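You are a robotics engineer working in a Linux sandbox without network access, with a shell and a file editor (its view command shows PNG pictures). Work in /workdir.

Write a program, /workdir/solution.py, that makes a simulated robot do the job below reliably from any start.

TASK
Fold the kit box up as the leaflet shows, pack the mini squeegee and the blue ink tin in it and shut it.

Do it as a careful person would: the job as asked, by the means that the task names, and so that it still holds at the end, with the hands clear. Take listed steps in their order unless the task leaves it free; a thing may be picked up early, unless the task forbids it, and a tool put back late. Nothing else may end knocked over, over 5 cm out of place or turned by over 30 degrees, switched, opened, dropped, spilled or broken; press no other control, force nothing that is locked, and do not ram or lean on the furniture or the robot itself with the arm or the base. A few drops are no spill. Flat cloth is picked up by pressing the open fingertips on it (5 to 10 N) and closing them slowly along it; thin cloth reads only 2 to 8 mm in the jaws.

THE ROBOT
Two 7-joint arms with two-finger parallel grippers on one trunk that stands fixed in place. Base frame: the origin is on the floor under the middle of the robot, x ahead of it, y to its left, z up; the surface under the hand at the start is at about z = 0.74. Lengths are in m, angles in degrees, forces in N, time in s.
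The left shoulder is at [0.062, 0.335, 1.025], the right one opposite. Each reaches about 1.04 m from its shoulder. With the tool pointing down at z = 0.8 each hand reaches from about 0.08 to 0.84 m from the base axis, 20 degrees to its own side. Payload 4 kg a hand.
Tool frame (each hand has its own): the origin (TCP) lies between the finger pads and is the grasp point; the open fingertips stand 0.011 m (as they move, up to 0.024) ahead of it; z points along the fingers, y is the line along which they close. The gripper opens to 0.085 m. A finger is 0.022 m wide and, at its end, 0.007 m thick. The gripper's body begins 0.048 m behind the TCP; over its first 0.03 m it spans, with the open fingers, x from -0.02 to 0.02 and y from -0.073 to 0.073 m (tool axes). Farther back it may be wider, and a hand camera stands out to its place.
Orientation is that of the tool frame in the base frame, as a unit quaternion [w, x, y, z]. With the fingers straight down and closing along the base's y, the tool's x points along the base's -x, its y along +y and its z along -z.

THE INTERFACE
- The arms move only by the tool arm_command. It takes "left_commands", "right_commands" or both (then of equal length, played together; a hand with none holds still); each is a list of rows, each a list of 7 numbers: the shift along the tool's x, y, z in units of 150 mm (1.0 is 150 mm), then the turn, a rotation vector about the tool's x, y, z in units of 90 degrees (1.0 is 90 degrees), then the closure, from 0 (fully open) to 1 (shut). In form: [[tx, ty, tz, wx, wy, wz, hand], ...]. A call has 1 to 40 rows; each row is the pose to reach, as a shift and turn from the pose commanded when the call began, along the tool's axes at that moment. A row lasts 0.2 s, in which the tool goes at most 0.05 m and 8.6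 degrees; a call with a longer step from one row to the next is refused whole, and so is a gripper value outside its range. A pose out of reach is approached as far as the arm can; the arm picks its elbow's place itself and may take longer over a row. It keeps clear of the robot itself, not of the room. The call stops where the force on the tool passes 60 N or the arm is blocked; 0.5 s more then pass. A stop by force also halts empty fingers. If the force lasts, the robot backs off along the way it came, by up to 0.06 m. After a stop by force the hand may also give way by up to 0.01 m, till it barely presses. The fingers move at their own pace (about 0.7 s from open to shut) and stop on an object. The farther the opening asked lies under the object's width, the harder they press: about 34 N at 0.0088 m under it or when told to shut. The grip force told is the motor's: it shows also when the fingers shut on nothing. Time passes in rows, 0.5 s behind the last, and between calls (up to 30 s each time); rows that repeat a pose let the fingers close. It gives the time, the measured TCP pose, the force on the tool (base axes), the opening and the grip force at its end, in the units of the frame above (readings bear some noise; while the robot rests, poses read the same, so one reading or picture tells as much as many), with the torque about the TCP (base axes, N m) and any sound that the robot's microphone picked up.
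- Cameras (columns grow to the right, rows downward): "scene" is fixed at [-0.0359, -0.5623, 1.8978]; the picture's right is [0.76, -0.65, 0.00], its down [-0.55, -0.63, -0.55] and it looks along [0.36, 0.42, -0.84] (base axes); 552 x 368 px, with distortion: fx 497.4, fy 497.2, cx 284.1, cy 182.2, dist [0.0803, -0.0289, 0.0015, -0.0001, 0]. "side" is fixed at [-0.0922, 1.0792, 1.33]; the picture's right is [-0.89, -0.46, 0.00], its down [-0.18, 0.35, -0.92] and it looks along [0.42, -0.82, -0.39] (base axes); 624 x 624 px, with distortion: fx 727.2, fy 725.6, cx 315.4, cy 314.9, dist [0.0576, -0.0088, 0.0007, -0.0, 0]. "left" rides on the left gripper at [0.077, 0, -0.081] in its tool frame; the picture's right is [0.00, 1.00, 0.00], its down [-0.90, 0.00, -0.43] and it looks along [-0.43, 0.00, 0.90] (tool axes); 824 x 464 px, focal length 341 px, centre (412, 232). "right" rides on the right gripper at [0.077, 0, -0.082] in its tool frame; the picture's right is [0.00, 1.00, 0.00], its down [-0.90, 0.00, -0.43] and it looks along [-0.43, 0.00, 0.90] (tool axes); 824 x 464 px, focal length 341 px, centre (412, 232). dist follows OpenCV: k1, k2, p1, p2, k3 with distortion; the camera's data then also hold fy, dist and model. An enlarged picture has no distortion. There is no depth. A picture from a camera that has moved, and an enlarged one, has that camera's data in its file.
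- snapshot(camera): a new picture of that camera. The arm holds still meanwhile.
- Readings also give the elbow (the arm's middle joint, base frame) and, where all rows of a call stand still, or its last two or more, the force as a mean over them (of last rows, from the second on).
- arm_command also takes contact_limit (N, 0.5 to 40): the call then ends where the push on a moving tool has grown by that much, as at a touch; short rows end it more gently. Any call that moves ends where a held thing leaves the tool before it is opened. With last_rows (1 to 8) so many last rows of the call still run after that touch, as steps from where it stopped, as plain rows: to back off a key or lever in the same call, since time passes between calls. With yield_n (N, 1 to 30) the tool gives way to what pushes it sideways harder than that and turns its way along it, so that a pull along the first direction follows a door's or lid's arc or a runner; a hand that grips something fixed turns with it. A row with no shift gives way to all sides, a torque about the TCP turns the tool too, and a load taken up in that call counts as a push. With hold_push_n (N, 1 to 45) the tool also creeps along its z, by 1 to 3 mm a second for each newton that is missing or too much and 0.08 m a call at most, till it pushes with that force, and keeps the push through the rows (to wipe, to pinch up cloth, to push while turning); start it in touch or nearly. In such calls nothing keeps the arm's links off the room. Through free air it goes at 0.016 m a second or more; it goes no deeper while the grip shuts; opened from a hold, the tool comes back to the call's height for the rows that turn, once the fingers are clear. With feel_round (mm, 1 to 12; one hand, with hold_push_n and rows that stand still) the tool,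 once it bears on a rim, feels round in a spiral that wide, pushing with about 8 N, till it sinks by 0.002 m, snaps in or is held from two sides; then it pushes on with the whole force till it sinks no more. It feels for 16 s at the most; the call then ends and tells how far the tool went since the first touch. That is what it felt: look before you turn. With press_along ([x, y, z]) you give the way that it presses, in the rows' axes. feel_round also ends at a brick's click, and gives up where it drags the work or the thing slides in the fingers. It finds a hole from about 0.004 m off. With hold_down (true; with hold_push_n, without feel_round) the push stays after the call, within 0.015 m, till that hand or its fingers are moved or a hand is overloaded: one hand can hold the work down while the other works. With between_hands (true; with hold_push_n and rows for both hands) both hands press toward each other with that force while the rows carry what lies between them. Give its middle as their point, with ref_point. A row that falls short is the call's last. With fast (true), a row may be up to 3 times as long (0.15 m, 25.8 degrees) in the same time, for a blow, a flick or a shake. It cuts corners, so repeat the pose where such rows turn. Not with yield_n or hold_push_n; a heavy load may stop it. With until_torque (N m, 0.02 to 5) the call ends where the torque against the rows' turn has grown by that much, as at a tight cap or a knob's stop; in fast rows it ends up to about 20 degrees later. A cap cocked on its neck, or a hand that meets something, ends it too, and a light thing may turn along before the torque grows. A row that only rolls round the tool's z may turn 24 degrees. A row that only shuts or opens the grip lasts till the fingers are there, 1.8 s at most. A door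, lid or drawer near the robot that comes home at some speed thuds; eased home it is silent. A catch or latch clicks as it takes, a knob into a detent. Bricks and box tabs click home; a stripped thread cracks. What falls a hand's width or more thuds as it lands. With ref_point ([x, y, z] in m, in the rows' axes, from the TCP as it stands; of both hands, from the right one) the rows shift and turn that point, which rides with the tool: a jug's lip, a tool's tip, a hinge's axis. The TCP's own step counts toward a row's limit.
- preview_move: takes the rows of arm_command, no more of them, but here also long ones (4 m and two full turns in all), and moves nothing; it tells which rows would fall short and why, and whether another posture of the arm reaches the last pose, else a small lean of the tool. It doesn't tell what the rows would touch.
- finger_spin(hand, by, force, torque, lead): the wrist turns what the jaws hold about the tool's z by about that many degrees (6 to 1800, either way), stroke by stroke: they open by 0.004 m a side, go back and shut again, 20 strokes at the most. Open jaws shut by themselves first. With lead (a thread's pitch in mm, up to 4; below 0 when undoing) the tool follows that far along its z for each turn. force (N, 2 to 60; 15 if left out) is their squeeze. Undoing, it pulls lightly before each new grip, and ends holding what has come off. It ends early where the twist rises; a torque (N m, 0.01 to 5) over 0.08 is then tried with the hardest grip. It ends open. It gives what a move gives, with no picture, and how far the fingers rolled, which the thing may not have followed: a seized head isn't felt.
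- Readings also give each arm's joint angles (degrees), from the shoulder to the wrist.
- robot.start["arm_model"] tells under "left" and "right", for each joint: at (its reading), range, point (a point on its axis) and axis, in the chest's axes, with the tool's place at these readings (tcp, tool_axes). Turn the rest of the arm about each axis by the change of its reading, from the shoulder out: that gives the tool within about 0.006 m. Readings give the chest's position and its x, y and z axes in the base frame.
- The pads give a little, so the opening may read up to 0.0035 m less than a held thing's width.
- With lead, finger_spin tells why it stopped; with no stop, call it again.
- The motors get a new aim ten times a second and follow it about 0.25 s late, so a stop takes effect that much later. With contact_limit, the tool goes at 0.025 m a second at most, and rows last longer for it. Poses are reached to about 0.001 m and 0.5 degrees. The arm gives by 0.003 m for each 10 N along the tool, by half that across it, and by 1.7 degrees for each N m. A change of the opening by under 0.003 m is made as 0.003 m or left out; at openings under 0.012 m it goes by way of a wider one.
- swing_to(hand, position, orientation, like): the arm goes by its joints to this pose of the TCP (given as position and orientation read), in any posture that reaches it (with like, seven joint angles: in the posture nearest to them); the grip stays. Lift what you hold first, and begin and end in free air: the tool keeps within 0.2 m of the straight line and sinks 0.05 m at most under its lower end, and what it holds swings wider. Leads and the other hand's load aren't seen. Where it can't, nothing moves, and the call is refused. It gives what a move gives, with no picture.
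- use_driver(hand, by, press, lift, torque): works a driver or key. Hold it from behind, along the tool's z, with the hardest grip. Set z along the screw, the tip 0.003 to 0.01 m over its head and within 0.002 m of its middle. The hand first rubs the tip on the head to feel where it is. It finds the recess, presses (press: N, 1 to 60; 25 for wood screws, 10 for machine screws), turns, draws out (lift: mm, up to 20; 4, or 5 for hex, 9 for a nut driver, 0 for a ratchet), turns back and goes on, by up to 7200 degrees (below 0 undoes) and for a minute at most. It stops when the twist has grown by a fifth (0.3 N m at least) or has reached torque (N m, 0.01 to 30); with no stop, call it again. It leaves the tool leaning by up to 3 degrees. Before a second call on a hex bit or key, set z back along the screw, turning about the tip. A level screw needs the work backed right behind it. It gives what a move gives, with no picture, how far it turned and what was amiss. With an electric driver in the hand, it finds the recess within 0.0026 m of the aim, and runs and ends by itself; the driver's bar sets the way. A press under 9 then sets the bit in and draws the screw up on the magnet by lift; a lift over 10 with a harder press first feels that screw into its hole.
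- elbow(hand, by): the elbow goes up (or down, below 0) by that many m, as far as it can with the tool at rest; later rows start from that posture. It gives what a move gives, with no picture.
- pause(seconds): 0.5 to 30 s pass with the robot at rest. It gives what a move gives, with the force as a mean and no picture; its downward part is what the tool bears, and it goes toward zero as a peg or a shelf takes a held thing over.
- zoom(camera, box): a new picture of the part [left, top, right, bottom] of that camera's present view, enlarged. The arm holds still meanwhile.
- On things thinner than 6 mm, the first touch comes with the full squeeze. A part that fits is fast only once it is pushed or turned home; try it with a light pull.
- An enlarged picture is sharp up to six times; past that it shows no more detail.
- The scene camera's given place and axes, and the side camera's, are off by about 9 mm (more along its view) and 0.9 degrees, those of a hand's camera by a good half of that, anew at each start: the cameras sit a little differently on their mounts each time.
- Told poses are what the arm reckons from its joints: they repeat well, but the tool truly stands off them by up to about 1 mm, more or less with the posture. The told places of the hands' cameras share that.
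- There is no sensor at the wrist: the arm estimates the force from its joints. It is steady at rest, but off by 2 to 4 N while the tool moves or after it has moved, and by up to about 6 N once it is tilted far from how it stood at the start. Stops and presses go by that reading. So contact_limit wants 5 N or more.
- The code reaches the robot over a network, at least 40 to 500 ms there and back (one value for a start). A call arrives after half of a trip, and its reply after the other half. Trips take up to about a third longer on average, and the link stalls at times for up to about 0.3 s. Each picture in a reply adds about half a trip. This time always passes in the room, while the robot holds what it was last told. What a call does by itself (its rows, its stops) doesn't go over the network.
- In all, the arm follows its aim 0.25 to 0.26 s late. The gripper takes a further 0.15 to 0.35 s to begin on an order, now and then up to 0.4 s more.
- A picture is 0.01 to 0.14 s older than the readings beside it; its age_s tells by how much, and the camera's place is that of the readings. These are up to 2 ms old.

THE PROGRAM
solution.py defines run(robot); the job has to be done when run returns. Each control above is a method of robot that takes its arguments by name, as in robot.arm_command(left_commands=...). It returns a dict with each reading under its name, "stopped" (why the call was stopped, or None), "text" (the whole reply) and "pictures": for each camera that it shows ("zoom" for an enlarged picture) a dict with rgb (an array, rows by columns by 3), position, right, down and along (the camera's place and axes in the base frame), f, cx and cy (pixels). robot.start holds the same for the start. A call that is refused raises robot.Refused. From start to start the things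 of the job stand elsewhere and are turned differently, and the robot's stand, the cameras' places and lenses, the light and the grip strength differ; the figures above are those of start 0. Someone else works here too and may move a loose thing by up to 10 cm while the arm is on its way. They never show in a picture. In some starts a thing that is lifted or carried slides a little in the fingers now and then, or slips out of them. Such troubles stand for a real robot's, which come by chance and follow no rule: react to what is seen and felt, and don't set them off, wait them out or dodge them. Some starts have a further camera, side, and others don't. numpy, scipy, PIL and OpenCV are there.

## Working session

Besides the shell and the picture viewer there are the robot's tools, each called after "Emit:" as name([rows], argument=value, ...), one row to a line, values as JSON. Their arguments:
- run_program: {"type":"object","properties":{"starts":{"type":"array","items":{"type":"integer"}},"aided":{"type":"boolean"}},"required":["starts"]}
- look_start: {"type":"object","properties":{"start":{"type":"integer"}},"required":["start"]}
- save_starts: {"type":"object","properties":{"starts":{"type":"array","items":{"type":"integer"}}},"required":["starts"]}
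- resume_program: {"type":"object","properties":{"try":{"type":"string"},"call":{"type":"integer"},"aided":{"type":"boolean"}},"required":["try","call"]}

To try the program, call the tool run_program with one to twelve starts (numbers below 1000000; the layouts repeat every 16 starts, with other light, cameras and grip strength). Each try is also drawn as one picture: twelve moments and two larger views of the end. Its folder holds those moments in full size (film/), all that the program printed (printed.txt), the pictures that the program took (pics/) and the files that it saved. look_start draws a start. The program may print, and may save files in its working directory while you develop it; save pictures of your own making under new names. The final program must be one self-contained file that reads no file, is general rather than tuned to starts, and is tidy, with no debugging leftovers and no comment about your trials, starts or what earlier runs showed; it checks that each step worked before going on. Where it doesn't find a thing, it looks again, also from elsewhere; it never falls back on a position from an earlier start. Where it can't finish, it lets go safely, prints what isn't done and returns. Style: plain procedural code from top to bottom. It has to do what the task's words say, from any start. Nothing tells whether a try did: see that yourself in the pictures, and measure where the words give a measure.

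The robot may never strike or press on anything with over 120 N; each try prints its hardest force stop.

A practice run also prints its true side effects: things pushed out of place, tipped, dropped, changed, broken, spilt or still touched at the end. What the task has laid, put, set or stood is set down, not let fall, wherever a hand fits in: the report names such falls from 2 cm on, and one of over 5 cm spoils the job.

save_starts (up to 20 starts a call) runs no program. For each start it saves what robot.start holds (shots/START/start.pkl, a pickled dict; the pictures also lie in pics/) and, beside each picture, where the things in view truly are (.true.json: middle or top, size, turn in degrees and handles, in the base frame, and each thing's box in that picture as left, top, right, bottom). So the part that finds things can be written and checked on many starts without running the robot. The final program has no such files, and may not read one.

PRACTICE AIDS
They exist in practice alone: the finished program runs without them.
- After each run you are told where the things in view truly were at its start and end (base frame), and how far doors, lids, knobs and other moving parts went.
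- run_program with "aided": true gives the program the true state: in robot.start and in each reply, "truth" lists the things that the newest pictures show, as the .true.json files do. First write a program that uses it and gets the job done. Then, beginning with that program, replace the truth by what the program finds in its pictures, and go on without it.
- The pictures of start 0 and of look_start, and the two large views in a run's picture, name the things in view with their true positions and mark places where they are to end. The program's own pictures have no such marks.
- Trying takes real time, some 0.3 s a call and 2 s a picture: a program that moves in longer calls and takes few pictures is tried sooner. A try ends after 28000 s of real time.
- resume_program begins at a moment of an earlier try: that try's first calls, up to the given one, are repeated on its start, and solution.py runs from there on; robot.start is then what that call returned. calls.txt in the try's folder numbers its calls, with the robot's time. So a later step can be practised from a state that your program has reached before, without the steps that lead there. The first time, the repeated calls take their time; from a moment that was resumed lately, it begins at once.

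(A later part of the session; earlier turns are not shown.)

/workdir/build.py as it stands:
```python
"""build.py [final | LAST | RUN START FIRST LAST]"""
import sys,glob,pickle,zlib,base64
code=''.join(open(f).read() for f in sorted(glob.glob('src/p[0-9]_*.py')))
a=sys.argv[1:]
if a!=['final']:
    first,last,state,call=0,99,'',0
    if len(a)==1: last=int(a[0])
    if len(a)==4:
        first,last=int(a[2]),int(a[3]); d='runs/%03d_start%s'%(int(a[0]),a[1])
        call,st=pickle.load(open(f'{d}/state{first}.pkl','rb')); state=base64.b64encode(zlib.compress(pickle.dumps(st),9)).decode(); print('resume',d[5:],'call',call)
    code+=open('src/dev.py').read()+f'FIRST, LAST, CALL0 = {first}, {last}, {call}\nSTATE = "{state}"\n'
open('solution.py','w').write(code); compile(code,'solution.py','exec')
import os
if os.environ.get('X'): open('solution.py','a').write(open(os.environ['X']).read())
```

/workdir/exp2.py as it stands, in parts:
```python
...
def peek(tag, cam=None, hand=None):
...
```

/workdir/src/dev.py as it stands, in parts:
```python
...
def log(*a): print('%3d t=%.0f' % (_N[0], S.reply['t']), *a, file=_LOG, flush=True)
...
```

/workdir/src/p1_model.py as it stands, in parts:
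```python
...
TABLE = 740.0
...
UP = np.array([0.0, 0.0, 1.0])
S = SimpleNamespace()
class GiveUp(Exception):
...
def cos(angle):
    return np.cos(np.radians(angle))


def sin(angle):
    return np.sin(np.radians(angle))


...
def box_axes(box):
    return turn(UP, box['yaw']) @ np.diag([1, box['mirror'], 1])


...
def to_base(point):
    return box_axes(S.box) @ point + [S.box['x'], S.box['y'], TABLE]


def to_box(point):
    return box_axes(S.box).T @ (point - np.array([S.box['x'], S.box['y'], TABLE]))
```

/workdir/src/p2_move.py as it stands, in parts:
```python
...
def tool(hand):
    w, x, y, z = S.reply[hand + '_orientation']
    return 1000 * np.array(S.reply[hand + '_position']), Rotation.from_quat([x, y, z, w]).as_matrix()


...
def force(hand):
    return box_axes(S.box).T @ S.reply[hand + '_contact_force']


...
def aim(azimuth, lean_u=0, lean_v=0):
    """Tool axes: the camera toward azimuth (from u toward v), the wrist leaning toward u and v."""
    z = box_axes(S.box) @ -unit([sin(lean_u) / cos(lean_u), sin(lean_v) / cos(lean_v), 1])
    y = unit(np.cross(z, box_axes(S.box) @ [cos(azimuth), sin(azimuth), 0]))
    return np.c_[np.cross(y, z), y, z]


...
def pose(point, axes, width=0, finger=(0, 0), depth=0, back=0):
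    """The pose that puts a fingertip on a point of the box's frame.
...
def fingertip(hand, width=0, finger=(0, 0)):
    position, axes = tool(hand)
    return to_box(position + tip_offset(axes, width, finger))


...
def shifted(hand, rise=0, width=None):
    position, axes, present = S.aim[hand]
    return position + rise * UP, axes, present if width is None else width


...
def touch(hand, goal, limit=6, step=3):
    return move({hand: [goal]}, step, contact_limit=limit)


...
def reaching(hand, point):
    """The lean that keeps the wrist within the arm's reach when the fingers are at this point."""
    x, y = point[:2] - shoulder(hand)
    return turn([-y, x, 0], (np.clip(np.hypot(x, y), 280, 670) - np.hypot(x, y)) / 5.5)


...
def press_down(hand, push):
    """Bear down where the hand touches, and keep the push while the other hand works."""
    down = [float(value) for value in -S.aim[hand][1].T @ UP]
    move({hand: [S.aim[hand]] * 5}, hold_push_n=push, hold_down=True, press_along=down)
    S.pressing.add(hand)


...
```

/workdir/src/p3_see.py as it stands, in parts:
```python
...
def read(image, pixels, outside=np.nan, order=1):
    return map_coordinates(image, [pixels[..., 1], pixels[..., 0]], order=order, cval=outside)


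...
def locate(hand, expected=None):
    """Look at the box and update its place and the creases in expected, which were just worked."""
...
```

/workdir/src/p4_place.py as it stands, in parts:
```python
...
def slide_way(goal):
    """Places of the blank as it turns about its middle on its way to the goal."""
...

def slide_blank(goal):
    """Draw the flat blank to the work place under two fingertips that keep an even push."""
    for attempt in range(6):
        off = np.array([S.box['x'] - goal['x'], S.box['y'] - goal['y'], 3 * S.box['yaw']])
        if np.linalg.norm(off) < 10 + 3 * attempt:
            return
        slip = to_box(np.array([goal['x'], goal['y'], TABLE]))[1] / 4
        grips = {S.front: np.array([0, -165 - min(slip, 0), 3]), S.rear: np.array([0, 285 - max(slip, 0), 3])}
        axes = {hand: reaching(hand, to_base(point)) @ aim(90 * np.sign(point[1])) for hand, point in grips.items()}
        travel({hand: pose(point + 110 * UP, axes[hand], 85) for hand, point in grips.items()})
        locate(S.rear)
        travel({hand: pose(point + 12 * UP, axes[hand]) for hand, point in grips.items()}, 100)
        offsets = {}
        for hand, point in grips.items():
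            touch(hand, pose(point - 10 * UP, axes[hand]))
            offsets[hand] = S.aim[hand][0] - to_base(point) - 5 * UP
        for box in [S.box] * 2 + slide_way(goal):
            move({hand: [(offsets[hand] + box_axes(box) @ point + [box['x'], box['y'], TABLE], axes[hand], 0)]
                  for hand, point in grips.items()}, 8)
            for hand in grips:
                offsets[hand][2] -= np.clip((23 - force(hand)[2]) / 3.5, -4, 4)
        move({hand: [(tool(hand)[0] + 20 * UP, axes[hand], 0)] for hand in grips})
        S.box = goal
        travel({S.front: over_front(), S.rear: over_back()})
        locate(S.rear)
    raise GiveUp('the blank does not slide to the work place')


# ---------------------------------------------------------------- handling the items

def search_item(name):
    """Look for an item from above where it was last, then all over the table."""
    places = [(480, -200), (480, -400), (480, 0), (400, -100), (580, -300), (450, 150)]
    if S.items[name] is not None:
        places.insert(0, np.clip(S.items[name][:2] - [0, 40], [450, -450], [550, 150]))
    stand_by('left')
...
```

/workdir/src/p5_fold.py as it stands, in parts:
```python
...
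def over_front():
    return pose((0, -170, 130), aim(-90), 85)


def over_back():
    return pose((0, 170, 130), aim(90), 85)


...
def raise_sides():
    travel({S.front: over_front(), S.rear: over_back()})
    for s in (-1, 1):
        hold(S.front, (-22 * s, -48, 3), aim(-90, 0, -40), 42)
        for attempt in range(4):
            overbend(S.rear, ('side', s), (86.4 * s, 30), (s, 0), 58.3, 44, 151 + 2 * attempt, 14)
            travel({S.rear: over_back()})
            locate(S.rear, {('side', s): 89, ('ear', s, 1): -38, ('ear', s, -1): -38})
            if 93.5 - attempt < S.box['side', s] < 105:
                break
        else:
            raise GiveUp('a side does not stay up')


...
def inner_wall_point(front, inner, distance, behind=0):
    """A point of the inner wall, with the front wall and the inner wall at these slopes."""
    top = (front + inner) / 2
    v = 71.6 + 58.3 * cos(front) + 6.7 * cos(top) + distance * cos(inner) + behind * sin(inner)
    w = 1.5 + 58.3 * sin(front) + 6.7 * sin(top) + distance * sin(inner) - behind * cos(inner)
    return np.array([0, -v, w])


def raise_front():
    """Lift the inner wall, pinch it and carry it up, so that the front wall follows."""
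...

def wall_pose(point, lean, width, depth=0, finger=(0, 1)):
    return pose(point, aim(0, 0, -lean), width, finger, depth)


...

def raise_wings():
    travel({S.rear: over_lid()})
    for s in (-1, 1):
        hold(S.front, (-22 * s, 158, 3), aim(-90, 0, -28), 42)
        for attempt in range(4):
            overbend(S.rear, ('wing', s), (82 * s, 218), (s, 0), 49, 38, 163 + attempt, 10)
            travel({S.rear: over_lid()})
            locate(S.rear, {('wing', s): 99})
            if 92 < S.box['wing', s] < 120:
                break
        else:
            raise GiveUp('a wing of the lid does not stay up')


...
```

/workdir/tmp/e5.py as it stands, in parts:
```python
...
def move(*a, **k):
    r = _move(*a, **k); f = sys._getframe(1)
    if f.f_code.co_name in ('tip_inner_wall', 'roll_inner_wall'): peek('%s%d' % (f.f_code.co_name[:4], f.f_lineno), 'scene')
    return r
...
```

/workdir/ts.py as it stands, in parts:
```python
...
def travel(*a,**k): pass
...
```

```bash
cd /workdir && cat > tmp/e6.py <<'E'
_WATCH=('front','top','inner',('side',-1),('side',1),('ear',-1,-1),('ear',1,-1))
def go():
    S.pressing = {S.rear}; S.load = None
    S.aim[S.front] = (*tool(S.front), 0)
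    peek('start','scene')
    axes = aim(180, -35)
    travel({S.rear: pose((-100, 20, 100), axes)})
    move({S.rear: [pose((-100, -67, 90), axes), pose((-60, -67, 74), axes)]})
    peek('over','scene')
    touch(S.rear, pose((-60, -67, 48), axes), 15); peek('15', 'scene'); log(force(S.rear), fingertip(S.rear))
    touch(S.rear, pose((-60, -67, 44), axes), 15); peek('30', 'scene'); log(force(S.rear), fingertip(S.rear))
    move({S.front: [shifted(S.front, 0, 11)]}); peek('w11', 'scene'); log(force(S.rear), fingertip(S.rear))
    move({S.front: [shifted(S.front, 0, 0)]}); peek('w0', 'scene'); log(force(S.rear), fingertip(S.rear))
    touch(S.rear, pose((-60, -67, 44), axes), 10); peek('+10', 'scene'); log(force(S.rear), fingertip(S.rear))
    move({S.rear: [pose((-60, -67, 74), axes), pose((-100, -67, 90), axes)]})
    peek('off', 'scene')
E
python3 exp2.py 48 13 154 tmp/e6.py
```

```text
048_start13 154
```

Emit:
resume_program(try="048_start13", call=154, aided=true)

```text
start 13: the program ran to its end; ended at 385 s after 17 calls; force stops 0; side effects: kit front is still touched; kit inner is still touched; picture: runs/053_start13/film.png
truly, at the start (base frame, m): kit box middle [0.462, 0.041, 0.741], turned -11.0 degrees; mini squeegee middle [0.402, -0.348, 0.748], turned -143.0 degrees; kit box inside top [0.463, 0.042, 0.743], turned -11.0 degrees; blue ink tin middle [0.47, -0.236, 0.748], turned 98.0 degrees; kit box back wall middle [0.481, 0.14, 0.741], turned to -0.0 degrees (shut 90.0, open 0.0); lid middle [0.83, -0.5, 0.821], turned -85.0 degrees; kit box left side middle [0.348, 0.062, 0.741], turned to -0.0 degrees (shut 90.0, open 0.0); kit box front wall middle [0.444, -0.058, 0.741], turned to -0.0 degrees (shut 90.0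, open 0.0); kit box right side middle [0.576, 0.02, 0.741], turned to -0.0 degrees (shut 90.0, open 0.0); kit box left back ear middle [0.366, 0.158, 0.741], turned to 0.0 degrees (shut 90.0, open 0.0); kit box right back ear middle [0.594, 0.116, 0.741], turned to 0.0 degrees (shut 90.0, open 0.0); kit box wall top middle [0.438, -0.09, 0.741], turned to -0.0 degrees (shut 90.0, open 0.0); kit box left front ear middle [0.331, -0.034, 0.741], turned to -0.0 degrees (shut 90.0, open 0.0); empty teal ink tub middle [0.83, -0.5, 0.781], turned -85.0 degrees; kit box right front ear middle [0.558, -0.076, 0.741], turned to -0.0 degrees (shut 90.0, open 0.0); kit box lid middle [0.498, 0.234, 0.741], turned to 0.0 degrees (shut 90.0, open 0.0)
truly, at the end (base frame, m): kit box middle [0.473, 0.006, 0.742], turned -2.0 degrees; mini squeegee middle [0.402, -0.348, 0.748], turned -143.0 degrees; kit box inside top [0.473, 0.007, 0.743], turned -2.0 degrees; blue ink tin middle [0.484, -0.256, 0.748], turned 89.0 degrees; kit box wall top middle [0.47, -0.062, 0.801], turned to 59.8 degrees (shut 90.0, open 0.0); kit box inner wall middle [0.47, -0.06, 0.774], turned to 119.7 degrees (shut 90.0, open 0.0); kit box front wall middle [0.47, -0.066, 0.771], turned to 90.4 degrees (shut 90.0, open 0.0); kit box right front ear middle [0.528, -0.065, 0.771], turned to 90.0 degrees (shut 90.0, open 0.0); kit box left front ear middle [0.412, -0.06, 0.772], turned to 90.0 degrees (shut 90.0, open 0.0); kit box left side middle [0.386, 0.009, 0.771], turned to 88.0 degrees (shut 90.0, open 0.0); kit box right side middle [0.56, 0.002, 0.771], turned to 88.7 degrees (shut 90.0, open 0.0); kit box right back ear middle [0.534, 0.074, 0.771], turned to 84.9 degrees (shut 90.0, open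 0.0); kit box left back ear middle [0.418, 0.077, 0.772], turned to 88.1 degrees (shut 90.0, open 0.0); kit box back wall middle [0.477, 0.106, 0.742], turned to -0.1 degrees (shut 90.0, open 0.0); kit box lid middle [0.481, 0.202, 0.742], turned to 0.1 degrees (shut 90.0, open 0.0); kit box left lid wing middle [0.377, 0.209, 0.742], turned to 0.3 degrees (shut 90.0, open 0.0)
truly, parts that move: kit box back wall turns from 90 (shut) to 0 (open) degrees: -0 at the start, -0.5 to 0.6 on the way, -0.1 at the end; kit box left side turns from 90 (shut) to 0 (open) degrees: -0 at the start, -0 to 88 on the way, 88 at the end; kit box front wall turns from 90 (shut) to 0 (open) degrees: -0 at the start, -0 to 90.5 on the way, 90.4 at the end; kit box right side turns from 90 (shut) to 0 (open) degrees: -0 at the start, -0 to 88.7 on the way, 88.7 at the end; kit box left back ear turns from 90 (shut) to 0 (open) degrees: 0 at the start, 0 to 88.1 on the way, 88.1 at the end; kit box right back ear turns from 90 (shut) to 0 (open) degrees: 0 at the start, 0 to 85 on the way, 84.9 at the end; kit box wall top turns from 90 (shut) to 0 (open) degrees: -0 at the start, -0 to 60.6 on the way, 59.8 at the end; kit box left front ear turns from 90 (shut) to 0 (open) degrees: -0 at the start, -0 to 90 on the way, 90 at the end
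The box is folded, packed and shut.
```

```bash
cd /workdir && cut -c1-190 runs/053_start13/log.txt; cut -c1-140 runs/053_start13/moves.txt | head
```

```text
155 t=368 start      front=90 top=60 inner=119 s-=88 s+=89 e--=90 e+-=90 w=9.1/21N [ 4.1 -1.6  2.6] clicks 0 box [-0.1 -1.1  2. ] -2.0
159 t=374 over       front=90 top=60 inner=119 s-=88 s+=89 e--=90 e+-=90 w=9.1/21N [ 1.8 -0.6  3.3] clicks 0 box [-1.1 -0.1  5. ] -2.0
161 t=376 15         front=90 top=60 inner=119 s-=88 s+=89 e--=90 e+-=90 w=9.1/21N [ 1.  -0.6  3.1] clicks 0 box [-0.1 -0.1  4. ] -2.0
161 t=376 [0.7 2.3 3.6] [-60.6 -68.3  71.2]
163 t=378 30         front=90 top=61 inner=119 s-=88 s+=89 e--=90 e+-=90 w=9.1/21N [1.3 0.7 2.5] clicks 0 box [-0.1 -0.1  3. ] -2.0
163 t=378 [1.3 1.2 4.3] [-60.1 -68.1  70.8]
165 t=379 w11        front=90 top=58 inner=118 s-=88 s+=89 e--=90 e+-=90 w=12.0/1N [1.8 1.7 1.7] clicks 0 box [ 0.9 -1.1  2. ] -3.0
165 t=379 [ 0.8 -0.6  4.7] [-59.5 -67.8  70.7]
167 t=382 w0         front=90 top=59 inner=120 s-=88 s+=89 e--=90 e+-=90 w=9.1/19N [ 0.9 -0.6  2.4] clicks 0 box [-0.1 -0.1  2. ] -2.0
167 t=382 [0.3 0.  5.4] [-59.5 -67.3  70.5]
169 t=383 +10        front=90 top=60 inner=120 s-=88 s+=89 e--=90 e+-=90 w=9.1/20N [ 0.  -1.1  3.1] clicks 0 box [-0.1 -0.1  2. ] -2.0
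169 t=383 [-0.2  1.4  4.7] [-59.5 -67.1  70.7]
171 t=385 off        front=90 top=60 inner=120 s-=88 s+=89 e--=90 e+-=90 w=9.1/19N [-1.  -0.1  2.3] clicks 0 box [-0.1 -0.1  2. ] -2.0
171 t=385 END clicks 0
156 368.8 travel:302 _go:1374 left [-3.1 49.  38.9] [ 0.4 -0.8  4. ] 0.0 [-18  59 -50 109  20  19 152] 
157 372.1 travel:307 _go:1374 left [-113.6   19.9  120.4] [0.5 0.3 4.2] 0.0 [ 83  27  20 129  70  23  50] 
158 373.7 _go:1374 left [-73.1 -67.1  93.9] [2.1 2.9 4.3] 0.0 [ 76  38  12 112  60  28  62] 
160 375.7 touch:253 _go:1374 left [-74.1 -68.1  90.4] [0.7 2.3 3.6] 0.0 [ 77  38  13 113  61  27  60] stopped in row 6 (left hand): the forc
162 377.5 touch:253 _go:1374 left [-73.7 -68.   90. ] [1.3 1.2 4.3] 0.0 [ 77  38  13 113  61  27  59] stopped in row 5 (left hand): the forc
164 379.1 _go:1374 right [  1.3 -68.4  48. ] [1.8 1.7 1.7] 12.0 [ 40  43  11  96 -11  42 -25] 
166 381.7 _go:1374 right [  1.2 -68.6  48.2] [ 0.9 -0.6  2.4] 9.1 [ 40  43  11  96 -11  42 -26] 
168 383.2 touch:253 _go:1374 left [-73.1 -67.2  89.9] [-0.2  1.4  4.7] 0.0 [ 76  38  13 112  61  28  60] stopped in row 4 (left hand): the f
170 384.7 _go:1374 left [-114.2  -66.8  109.1] [1.  2.1 2.2] 0.0 [ 79  34  10 115  58  32  60] 
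```

```bash
cd /workdir && cat > tmp/e6.py <<'E'
_WATCH=('front','top','inner',('side',-1),('side',1),('ear',-1,-1),('ear',1,-1))
def go():
    S.pressing = {S.rear}; S.load = None
    S.aim[S.front] = (*tool(S.front), 0)
    axes = aim(180, -35)
    travel({S.rear: pose((-100, 20, 100), axes)})
    move({S.rear: [pose((-100, -67, 90), axes), pose((-60, -67, 76), axes)]})
    touch(S.rear, pose((-60, -67, 48), axes), 8); peek('8', 'scene'); log(force(S.rear), fingertip(S.rear))
    for f in (20, 30, 40):
        press_down(S.rear, f); peek(str(f), 'scene'); log(force(S.rear), fingertip(S.rear))
    move({S.front: [shifted(S.front, 0, 11)]}); peek('w11', 'scene'); log(force(S.rear), fingertip(S.rear))
    move({S.front: [shifted(S.front, 0, 0)]}); peek('w0', 'scene'); log(force(S.rear), fingertip(S.rear))
    move({S.rear: [pose((-60, -67, 80), axes), pose((-100, -67, 90), axes)]})
    peek('off', 'scene')
E
python3 exp2.py 48 13 154 tmp/e6.py
```

```text
048_start13 154
```

Emit:
resume_program(try="048_start13", call=154, aided=true)

```text
start 13: the program ran to its end; ended at 385 s after 17 calls; force stops 0; side effects: kit front is still touched; kit inner is still touched; picture: runs/054_start13/film.png
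truly, at the start (base frame, m): kit box middle [0.462, 0.041, 0.741], turned -11.0 degrees; mini squeegee middle [0.402, -0.348, 0.748], turned -143.0 degrees; kit box inside top [0.463, 0.042, 0.743], turned -11.0 degrees; blue ink tin middle [0.47, -0.236, 0.748], turned 98.0 degrees; kit box back wall middle [0.481, 0.14, 0.741], turned to -0.0 degrees (shut 90.0, open 0.0); lid middle [0.83, -0.5, 0.821], turned -85.0 degrees; kit box left side middle [0.348, 0.062, 0.741], turned to -0.0 degrees (shut 90.0, open 0.0); kit box front wall middle [0.444, -0.058, 0.741], turned to -0.0 degrees (shut 90.0, open 0.0); kit box right side middle [0.576, 0.02, 0.741], turned to -0.0 degrees (shut 90.0, open 0.0); kit box left back ear middle [0.366, 0.158, 0.741], turned to 0.0 degrees (shut 90.0, open 0.0); kit box right back ear middle [0.594, 0.116, 0.741], turned to 0.0 degrees (shut 90.0, open 0.0); kit box wall top middle [0.438, -0.09, 0.741], turned to -0.0 degrees (shut 90.0, open 0.0); kit box left front ear middle [0.331, -0.034, 0.741], turned to -0.0 degrees (shut 90.0, open 0.0); empty teal ink tub middle [0.83, -0.5, 0.781], turned -85.0 degrees; kit box right front ear middle [0.558, -0.076, 0.741], turned to -0.0 degrees (shut 90.0, open 0.0); kit box lid middle [0.498, 0.234, 0.741], turned to 0.0 degrees (shut 90.0, open 0.0)
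truly, at the end (base frame, m): kit box middle [0.474, 0.006, 0.742], turned -2.0 degrees; mini squeegee middle [0.402, -0.348, 0.748], turned -143.0 degrees; kit box inside top [0.474, 0.008, 0.743], turned -2.0 degrees; blue ink tin middle [0.484, -0.256, 0.748], turned 89.0 degrees; kit box wall top middle [0.472, -0.063, 0.8], turned to 89.7 degrees (shut 90.0, open 0.0); kit box inner wall middle [0.472, -0.059, 0.771], turned to 90.8 degrees (shut 90.0, open 0.0); kit box front wall middle [0.471, -0.066, 0.771], turned to 89.6 degrees (shut 90.0, open 0.0); kit box right front ear middle [0.529, -0.064, 0.771], turned to 89.6 degrees (shut 90.0, open 0.0); kit box left front ear middle [0.414, -0.061, 0.771], turned to 89.6 degrees (shut 90.0, open 0.0); kit box left side middle [0.387, 0.009, 0.771], turned to 89.2 degrees (shut 90.0, open 0.0); kit box right side middle [0.561, 0.003, 0.771], turned to 89.2 degrees (shut 90.0, open 0.0); kit box left back ear middle [0.418, 0.077, 0.771], turned to 88.1 degrees (shut 90.0, open 0.0); kit box right back ear middle [0.533, 0.075, 0.771], turned to 84.9 degrees (shut 90.0, open 0.0); kit box back wall middle [0.477, 0.107, 0.742], turned to 0.0 degrees (shut 90.0, open 0.0); kit box lid middle [0.48, 0.202, 0.742], turned to 0.0 degrees (shut 90.0, open 0.0); kit box left lid wing middle [0.376, 0.209, 0.742], turned to 0.3 degrees (shut 90.0, open 0.0)
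truly, parts that move: kit box back wall turns from 90 (shut) to 0 (open) degrees: -0 at the start, -1.4 to 0.6 on the way, 0 at the end; kit box left side turns from 90 (shut) to 0 (open) degrees: -0 at the start, -0 to 89.2 on the way, 89.2 at the end; kit box front wall turns from 90 (shut) to 0 (open) degrees: -0 at the start, -0 to 90.4 on the way, 89.6 at the end; kit box right side turns from 90 (shut) to 0 (open) degrees: -0 at the start, -0 to 89.2 on the way, 89.2 at the end; kit box left back ear turns from 90 (shut) to 0 (open) degrees: 0 at the start, 0 to 88.1 on the way, 88.1 at the end; kit box right back ear turns from 90 (shut) to 0 (open) degrees: 0 at the start, 0 to 85 on the way, 84.9 at the end; kit box wall top turns from 90 (shut) to 0 (open) degrees: -0 at the start, -0 to 89.8 on the way, 89.7 at the end; kit box left front ear turns from 90 (shut) to 0 (open) degrees: -0 at the start, -0 to 90 on the way, 89.6 at the end
The box is folded, packed and shut.
```

```bash
cd /workdir && cut -c1-190 runs/054_start13/log.txt
```

```text
159 t=375 8          front=90 top=60 inner=119 s-=88 s+=89 e--=90 e+-=90 w=9.1/21N [ 1.  -0.2  1.9] clicks 0 box [-0.1 -0.1  4. ] -2.0
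159 t=375 [0.8 2.4 3.3] [-60.4 -67.6  71.3]
161 t=377 20         front=90 top=61 inner=119 s-=88 s+=89 e--=90 e+-=90 w=9.1/22N [ 2.5 -0.9  2.8] clicks 0 box [-0.1 -1.1  3. ] -2.0
161 t=377 [-0.8  2.9 19.6] [-59.6 -68.2  70.4]
163 t=379 30         front=90 top=62 inner=118 s-=88 s+=89 e--=90 e+-=90 w=9.1/21N [ 3.1 -0.4  2.5] clicks 0 box [ 0.9 -1.1  2. ] -2.0
163 t=379 [-2.2  4.4 30.3] [-58.7 -68.4  70.1]
165 t=380 40         front=90 top=64 inner=116 s-=88 s+=89 e--=90 e+-=90 w=9.1/22N [ 3.  -1.5  2.6] clicks 0 box [-0.1 -1.1  2. ] -2.0
165 t=380 [-3.6  5.9 39.6] [-58.6 -68.8  69.6]
166 t=380 >> _go:1372 ['heard: click, click']
167 t=382 w11        front=90 top=88 inner=92 s-=89 s+=89 e--=90 e+-=90 w=12.0/1N [ 1.6 -4.2  0.4] clicks 2 box [-0.1 -1.1  3. ] -2.0
167 t=382 [-2.8  6.2 38.9] [-58.4 -68.7  67.5]
169 t=383 w0         front=90 top=90 inner=91 s-=89 s+=89 e--=90 e+-=90 w=9.6/22N [ 1.2 -4.1  2.9] clicks 2 box [-0.1 -1.1  2. ] -2.0
169 t=383 [-3.2  6.5 39.4] [-58.5 -68.4  67.3]
171 t=385 off        front=90 top=90 inner=91 s-=89 s+=89 e--=90 e+-=90 w=9.6/23N [-1.8  0.4  2.9] clicks 2 box [ 0.9 -0.1  2. ] -2.0
171 t=385 END clicks 2
```

```bash
cd /workdir && python3 - <<'E'
s=open('src/p5_fold.py').read()
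a=s.index('def wall_pose'); b=s.index('def raise_wings')
s=s[:a]+'''def press_wall_top():
    """Bear on the wall's top with the other hand and ease the jaws, so that the inner wall can sink."""
    axes = aim(180, -35)
    travel({S.rear: pose((-100, 20, 100), axes)})
    move({S.rear: [pose((-100, -67, 90), axes), pose((-60, -67, 76), axes)]})
    touch(S.rear, pose((-60, -67, 48), axes), 8)
    press_down(S.rear, 40)
    for width in (11, 0, 11, 0):
        move({S.front: [shifted(S.front, 0, width)]})


def roll_inner_wall():
    """Push the inner wall over and down, and press its tabs home.

    The tabs drag on the floor of the box; rocking the shut jaws walks them up to their slots.
    """
    hand = S.front

    def at(point, lean, width, depth=0):
        return pose(point, aim(0, 0, -lean), width, (0, 1), depth)

    def pinch(inner, lean, extra=0):
        reach = np.interp(lean, [-12, 0, 25], [37, 32, 30])
        v = -64.9 + reach * sin(inner - 90) - 1.5 * cos(inner - 90)
        w = 59.8 + reach * cos(inner - 90) + 1.5 * sin(inner - 90)
        width = (v + 73.1) / cos(lean) if lean > 0 else (v + 73.1) * cos(lean) - (60 - w) * sin(lean)
        return at((0, v, w), lean, width + extra)

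    def squeeze(inner, lean):
        return (*pinch(inner, lean)[:2], 0)

    travel({hand: at((0, -150, 95), 30, 85, 6.5)})
    move({hand: [at(inner_wall_point(front, inner, 30, 1.5), 30, 85, np.interp(inner, [140, 170], [6.5, 0]))
                 for front, inner in ((50, 75), (62, 95), (72, 115), (80, 135), (85, 155), (88, 170), (89, 180))]}, 7)
    move({hand: [pinch(180, 30, extra) for extra in (35, 30, 25, 20, 15, 10, 5, 0, 0, 0)]}, 7)
    move({hand: [pinch(inner, lean) for inner, lean in ((190, 29), (200, 25), (210, 20), (220, 13), (230, 4),
                                                        (238, -5), (245, -12)) for _ in range(2)]}, 4, 3)
    move({hand: [squeeze(255, -12)] * 3})
    S.clicks = 0
    for _ in range(4):
        move({hand: [squeeze(270, lean) for lean in (3, 3, -12, -12, 3, 3, -12, -12, 3, 3, 0)]}, 4, 3)
        for _ in range(8):
            if S.clicks > 1 or force(hand)[2] > 27:
                break
            move({hand: [shifted(hand, -3)]})
        move({hand: [squeeze(270, 0)]}, 6)
        if S.clicks > 1:
            break
    else:
        press_wall_top()
    move({hand: [shifted(hand, 0, 34)] * 2})
    move({hand: [shifted(hand, 70)]})
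    if not S.clicks:
        raise GiveUp('the tabs of the inner wall do not click into their slots')


def fold_front():
    """Raise the front wall, roll the inner wall in, and press on the top to seat the tabs fully."""
    raise_front()
    roll_inner_wall()
    S.box.update({'front': 90, 'top': 90, 'inner': 90})
    travel({S.front: pose((0, -67, 72), aim(0))}, 72)
    touch(S.front, pose((0, -67, 48), aim(0)), 25)
    travel({S.front: over_front()})
    locate(S.front)


'''+s[b:]
s=s.replace("if 93.5 - attempt < S.box['side', s] < 105:","if 93 - 2 * attempt < S.box['side', s] < 105:").replace("151 + 2 * attempt, 14","154 + attempt, 14")
open('src/p5_fold.py','w').write(s)
E
for d in runs/046_start{0,10,14,7} runs/048_start{2,5,8,9,11}; do echo $d $(grep -c "roll_inner_wall:1015\|roll_inner_wall:101[0-9].*xx" $d/moves.txt) $(grep click $d/log.txt | cut -c1-80); done
grep slide_blank runs/048_start12/moves.txt | tail -22 | cut -c1-150
```

```text
runs/046_start0 1 162 t=408 >> roll_inner_wall:1015 fold_front:1031 ['heard: click, click'] 313 t=786 END clicks 2
runs/046_start10 1 164 t=378 >> roll_inner_wall:1015 fold_front:1031 ['heard: click, click'] 307 t=698 END clicks 2
runs/046_start14 1 167 t=394 >> roll_inner_wall:1015 fold_front:1031 ['heard: click, click'] 317 t=726 END clicks 2
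runs/046_start7 1 171 t=393 >> roll_inner_wall:1015 fold_front:1031 ['heard: click, click'] 323 t=743 END clicks 2
runs/048_start2 1 151 t=419 >> roll_inner_wall:1015 fold_front:1032 ['heard: click, click'] 295 t=794 END clicks 2
runs/048_start5 1 167 t=406 >> roll_inner_wall:1015 fold_front:1032 ['heard: click, click'] 320 t=764 END clicks 2
runs/048_start8 1 170 t=441 >> roll_inner_wall:1015 fold_front:1032 ['heard: click, click'] 314 t=812 END clicks 2
runs/048_start9 1 153 t=433 >> roll_inner_wall:1015 fold_front:1032 ['heard: click, click'] 296 t=818 END clicks 2
runs/048_start11 1 171 t=407 >> roll_inner_wall:1017 fold_front:1032 ['heard: click, click'] 325 t=766 END clicks 2
42 83.1 travel:307 slide_blank:664 left [  0.2 285.2 122.9] [ 0.8 -0.3 -0.7] 85.0 [  6  34  26  99 -18  51 -54] 
42 83.1 travel:307 slide_blank:664 right [   0.1 -129.8  122.3] [0.4 1.2 0.7] 84.6 [  42   39    3   85   -2   56 -136] 
44 86.9 travel:307 slide_blank:666 left [  0.5 286.   38.6] [ 0.1 -0.5  1.7] 0.0 [  3  43  22 103 -23  39 -50] 
44 86.9 travel:307 slide_blank:666 right [  -0.2 -130.3   37.8] [ 0.8  0.5 -0.6] 0.0 [  41   47    2   89   -2   45 -136] 
45 89.1 touch:253 slide_blank:669 right [  -0.4 -130.2   26.6] [-0.8  0.5  0.7] 0.0 [  41   48    2   89   -2   43 -136] stopped in row 7 (right hand)
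46 91.4 touch:253 slide_blank:669 left [  0.3 286.7  26.1] [ 0.  -0.9  1.2] 0.0 [  2  44  21 103 -24  38 -50] stopped in row 8 (left hand): the force 
47 92.4 slide_blank:672 left [  0.2 286.8  25.8] [-1.7 -1.1  9.1] 0.0 [  2  44  21 103 -24  37 -49] 
47 92.4 slide_blank:672 right [  -0.3 -130.1   26.5] [-2.3 -1.8  8.5] 0.0 [  41   48    2   89   -2   43 -136] 
48 93.4 slide_blank:672 left [  0.2 286.8  25.6] [-3.9 -1.7 17.4] 0.0 [  2  44  21 103 -24  37 -49] 
48 93.4 slide_blank:672 right [  -0.3 -130.1   26.4] [-3.8 -3.5 15.8] 0.0 [  41   48    2   89   -2   43 -136] 
49 94.4 slide_blank:672 left [  0.2 286.8  25.6] [-4.3 -2.  19.6] 0.0 [  2  44  21 103 -24  37 -49] 
49 94.4 slide_blank:672 right [  -0.3 -130.1   26.4] [-4.6 -4.4 19.6] 0.0 [  42   48    2   89   -2   43 -136] 
50 95.9 slide_blank:672 left [ -0.8 265.7  25.8] [ 0.7  9.7 20.8] 0.0 [  5  43  21 106 -25  34 -51] 
50 95.9 slide_blank:672 right [   6.7 -149.7   26.4] [-0.6  5.4 19. ] 0.0 [  39   46    2   93   -2   39 -134] 
51 97.5 slide_blank:672 left [ -5.7 237.6  25.7] [ 1.7  8.2 20.4] 0.0 [  8  42  21 108 -26  33 -54] 
51 97.5 slide_blank:672 right [  12.6 -177.    26.5] [-1.9  7.5 18.8] 0.0 [  36   45    2   96   -2   37 -131] 
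52 99.1 slide_blank:672 left [-10.  209.5  25.7] [ 4.3  8.9 22.5] 0.0 [ 12  41  21 110 -26  32 -56] 
52 99.1 slide_blank:672 right [  19.1 -204.    26.3] [-2.   8.6 21.1] 0.0 [  33   44    1   99   -2   35 -128] 
53 100.7 slide_blank:672 left [-15.  180.9  25.7] [ 1.5 10.4 22.7] 0.0 [ 16  41  21 112 -27  30 -59] 
53 100.7 slide_blank:672 right [  25.3 -232.3   26.4] [-2.1  7.8 24.9] 0.0 [  30   43    1  102   -2   34 -125] 
54 101.9 slide_blank:672 left [-15.  177.4  26.1] [0.8 0.6 3.1] 0.0 [ 17  40  22 112 -27  30 -60] stopped in row 2 (left hand): the force on the too
54 101.9 slide_blank:672 right [  26.5 -235.9   26.7] [-0.5  0.7  1.5] 0.0 [  30   43    1  102   -2   34 -124] stopped in row 2 (left hand): the forc
```

```bash
cd /workdir && grep slide_blank runs/048_start1/moves.txt | tail -14 | cut -c1-150; tail -5 runs/048_start1/log.txt | cut -c1-400;  tail -5 runs/048_start12/log.txt | cut -c1-400
```

```text
46 81.5 slide_blank:672 left [   0.6 -164.6   26.3] [-3.4 -1.6 18. ] 0.0 [ 15  39  16 115 -21  29 -76] 
46 81.5 slide_blank:672 right [ -0.8 250.1  26.5] [-4.5  2.9 15.5] 0.0 [  23   44   -7   99    9   37 -122] 
47 82.5 slide_blank:672 left [   0.6 -164.6   26.3] [-3.9 -1.6 20.5] 0.0 [ 15  39  16 115 -21  29 -76] 
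47 82.5 slide_blank:672 right [ -0.8 250.1  26.4] [-5.6  3.3 19.6] 0.0 [  23   44   -7   99    9   37 -122] 
48 84.0 slide_blank:672 left [  -3.3 -141.1   26.3] [ 2.2 -6.6 21.7] 0.0 [ 19  39  17 115 -22  28 -79] 
48 84.0 slide_blank:672 right [ -8.7 270.4  26.6] [ 3.  -7.2 19.4] 0.0 [  20   43   -7  104    9   33 -120] 
49 85.5 slide_blank:672 left [ -11.8 -113.4   26.4] [ 2.5 -7.5 22. ] 0.0 [ 24  39  18 116 -23  28 -83] 
49 85.5 slide_blank:672 right [-21.1 296.9  26.9] [ 3.1 -8.1 20.5] 0.0 [  18   41   -7  108    9   30 -118] 
50 87.0 slide_blank:672 left [-21.3 -86.5  26.5] [ 2.9 -8.9 23. ] 0.0 [ 28  39  18 116 -23  28 -86] 
50 87.0 slide_blank:672 right [-33.1 324.1  26.7] [ 4.9 -9.4 22.6] 0.0 [  15   39   -7  112    9   27 -116] 
51 88.5 slide_blank:672 left [-30.6 -58.2  26.3] [ 4.1 -9.4 23.6] 0.0 [ 33  39  19 116 -24  28 -90] 
51 88.5 slide_blank:672 right [-45.9 352.6  26.6] [ 3.1 -8.3 26.6] 0.0 [  11   38   -7  116   10   25 -112] 
52 89.6 slide_blank:672 left [-31.  -55.6  27.1] [-0.2 -0.1  1.9] 0.0 [ 34  39  19 116 -24  28 -90] stopped in row 2 (right hand): the force on the to
52 89.6 slide_blank:672 right [-47.7 356.   27. ] [-0.8  2.4  1.7] 0.0 [  11   38   -7  117    9   25 -112] stopped in row 2 (right hand): the force o
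 34 t=62 sight gee put_down None 
 39 t=69 sight gee put_down [ 488.1 -399.2  170.8] err [-0.9  0.8 -0.2] z=8 tilt=0
 41 t=72 slide_blank  85/9 (474.1 140.5 2.7) err 1.1 -0.8 0.1
 52 t=88 >> slide_blank:672 ['stopped in row 2 (right hand): the force on the tool passed its limit at 60 N (the readings are from after the stop); the commanded pose is now the me']
 56 t=98 END clicks 0
 35 t=70 sight gee put_down [ 456.5 -280.3   13.2] err [-0.5 -1.3  5.2] z=38 tilt=1
 40 t=78 sight gee put_down [ 455.6 -278.6    8.1] err [-0.4  0.4  0.1] z=8 tilt=0
 43 t=83 slide_blank  85/0 (477.2 139.8 -7.6) err 0.8 0.5 0.0
 54 t=101 >> slide_blank:672 ['stopped in row 2 (left hand): the force on the tool passed its limit at 60 N (the readings are from after the stop); the commanded pose is now the mea']
 58 t=111 END clicks 0
```

```bash
cd /workdir && python3 - <<'E'
s=open('src/p4_place.py').read()
a=s.index('def slide_blank'); b=s.index('# ---------------------------------------------------------------- handling the items')
s=s[:a]+'''def slide_blank(goal):
    """Draw the flat blank to the work place under two fingertips that keep an even push.

    The fingertips creep over the card by a quarter of the way, and are set so as to cross no crease.
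    """
    for attempt in range(6):
        off = np.array([S.box['x'] - goal['x'], S.box['y'] - goal['y'], 3 * S.box['yaw']])
        if np.linalg.norm(off) < 10 + 3 * attempt:
            return
        creep = np.clip(to_box(np.array([goal['x'], goal['y'], TABLE]))[1] / 4, -36, 36)
        grips = {S.front: np.array([0, -166 - creep / 2, 3]), S.rear: np.array([0, 222 - creep / 2, 3])}
        axes = {hand: reaching(hand, to_base(point)) @ aim(90 * np.sign(point[1])) for hand, point in grips.items()}
        travel({hand: pose(point + 110 * UP, axes[hand], 85) for hand, point in grips.items()})
        locate(S.rear)
        travel({hand: pose(point + 12 * UP, axes[hand]) for hand, point in grips.items()}, 100)
        offsets = {}
        for hand, point in grips.items():
            touch(hand, pose(point - 10 * UP, axes[hand]))
            offsets[hand] = S.aim[hand][0] - to_base(point) - 5 * UP
        for box in [S.box] * 2 + slide_way(goal):
            try:
                move({hand: [(offsets[hand] + box_axes(box) @ point + [box['x'], box['y'], TABLE], axes[hand], 0)]
                      for hand, point in grips.items()}, 8)
            except GiveUp:
                break
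            S.box = box
            for hand in grips:
                offsets[hand][2] -= np.clip((23 - force(hand)[2]) / 3.5, -4, 4)
        move({hand: [(tool(hand)[0] + 20 * UP, axes[hand], 0)] for hand in grips})
        travel({S.front: over_front(), S.rear: over_back()})
        locate(S.rear)
    raise GiveUp('the blank does not slide to the work place')


'''+s[b:]
open('src/p4_place.py','w').write(s)
E
python3 build.py 99
```

```text
(no output)
```

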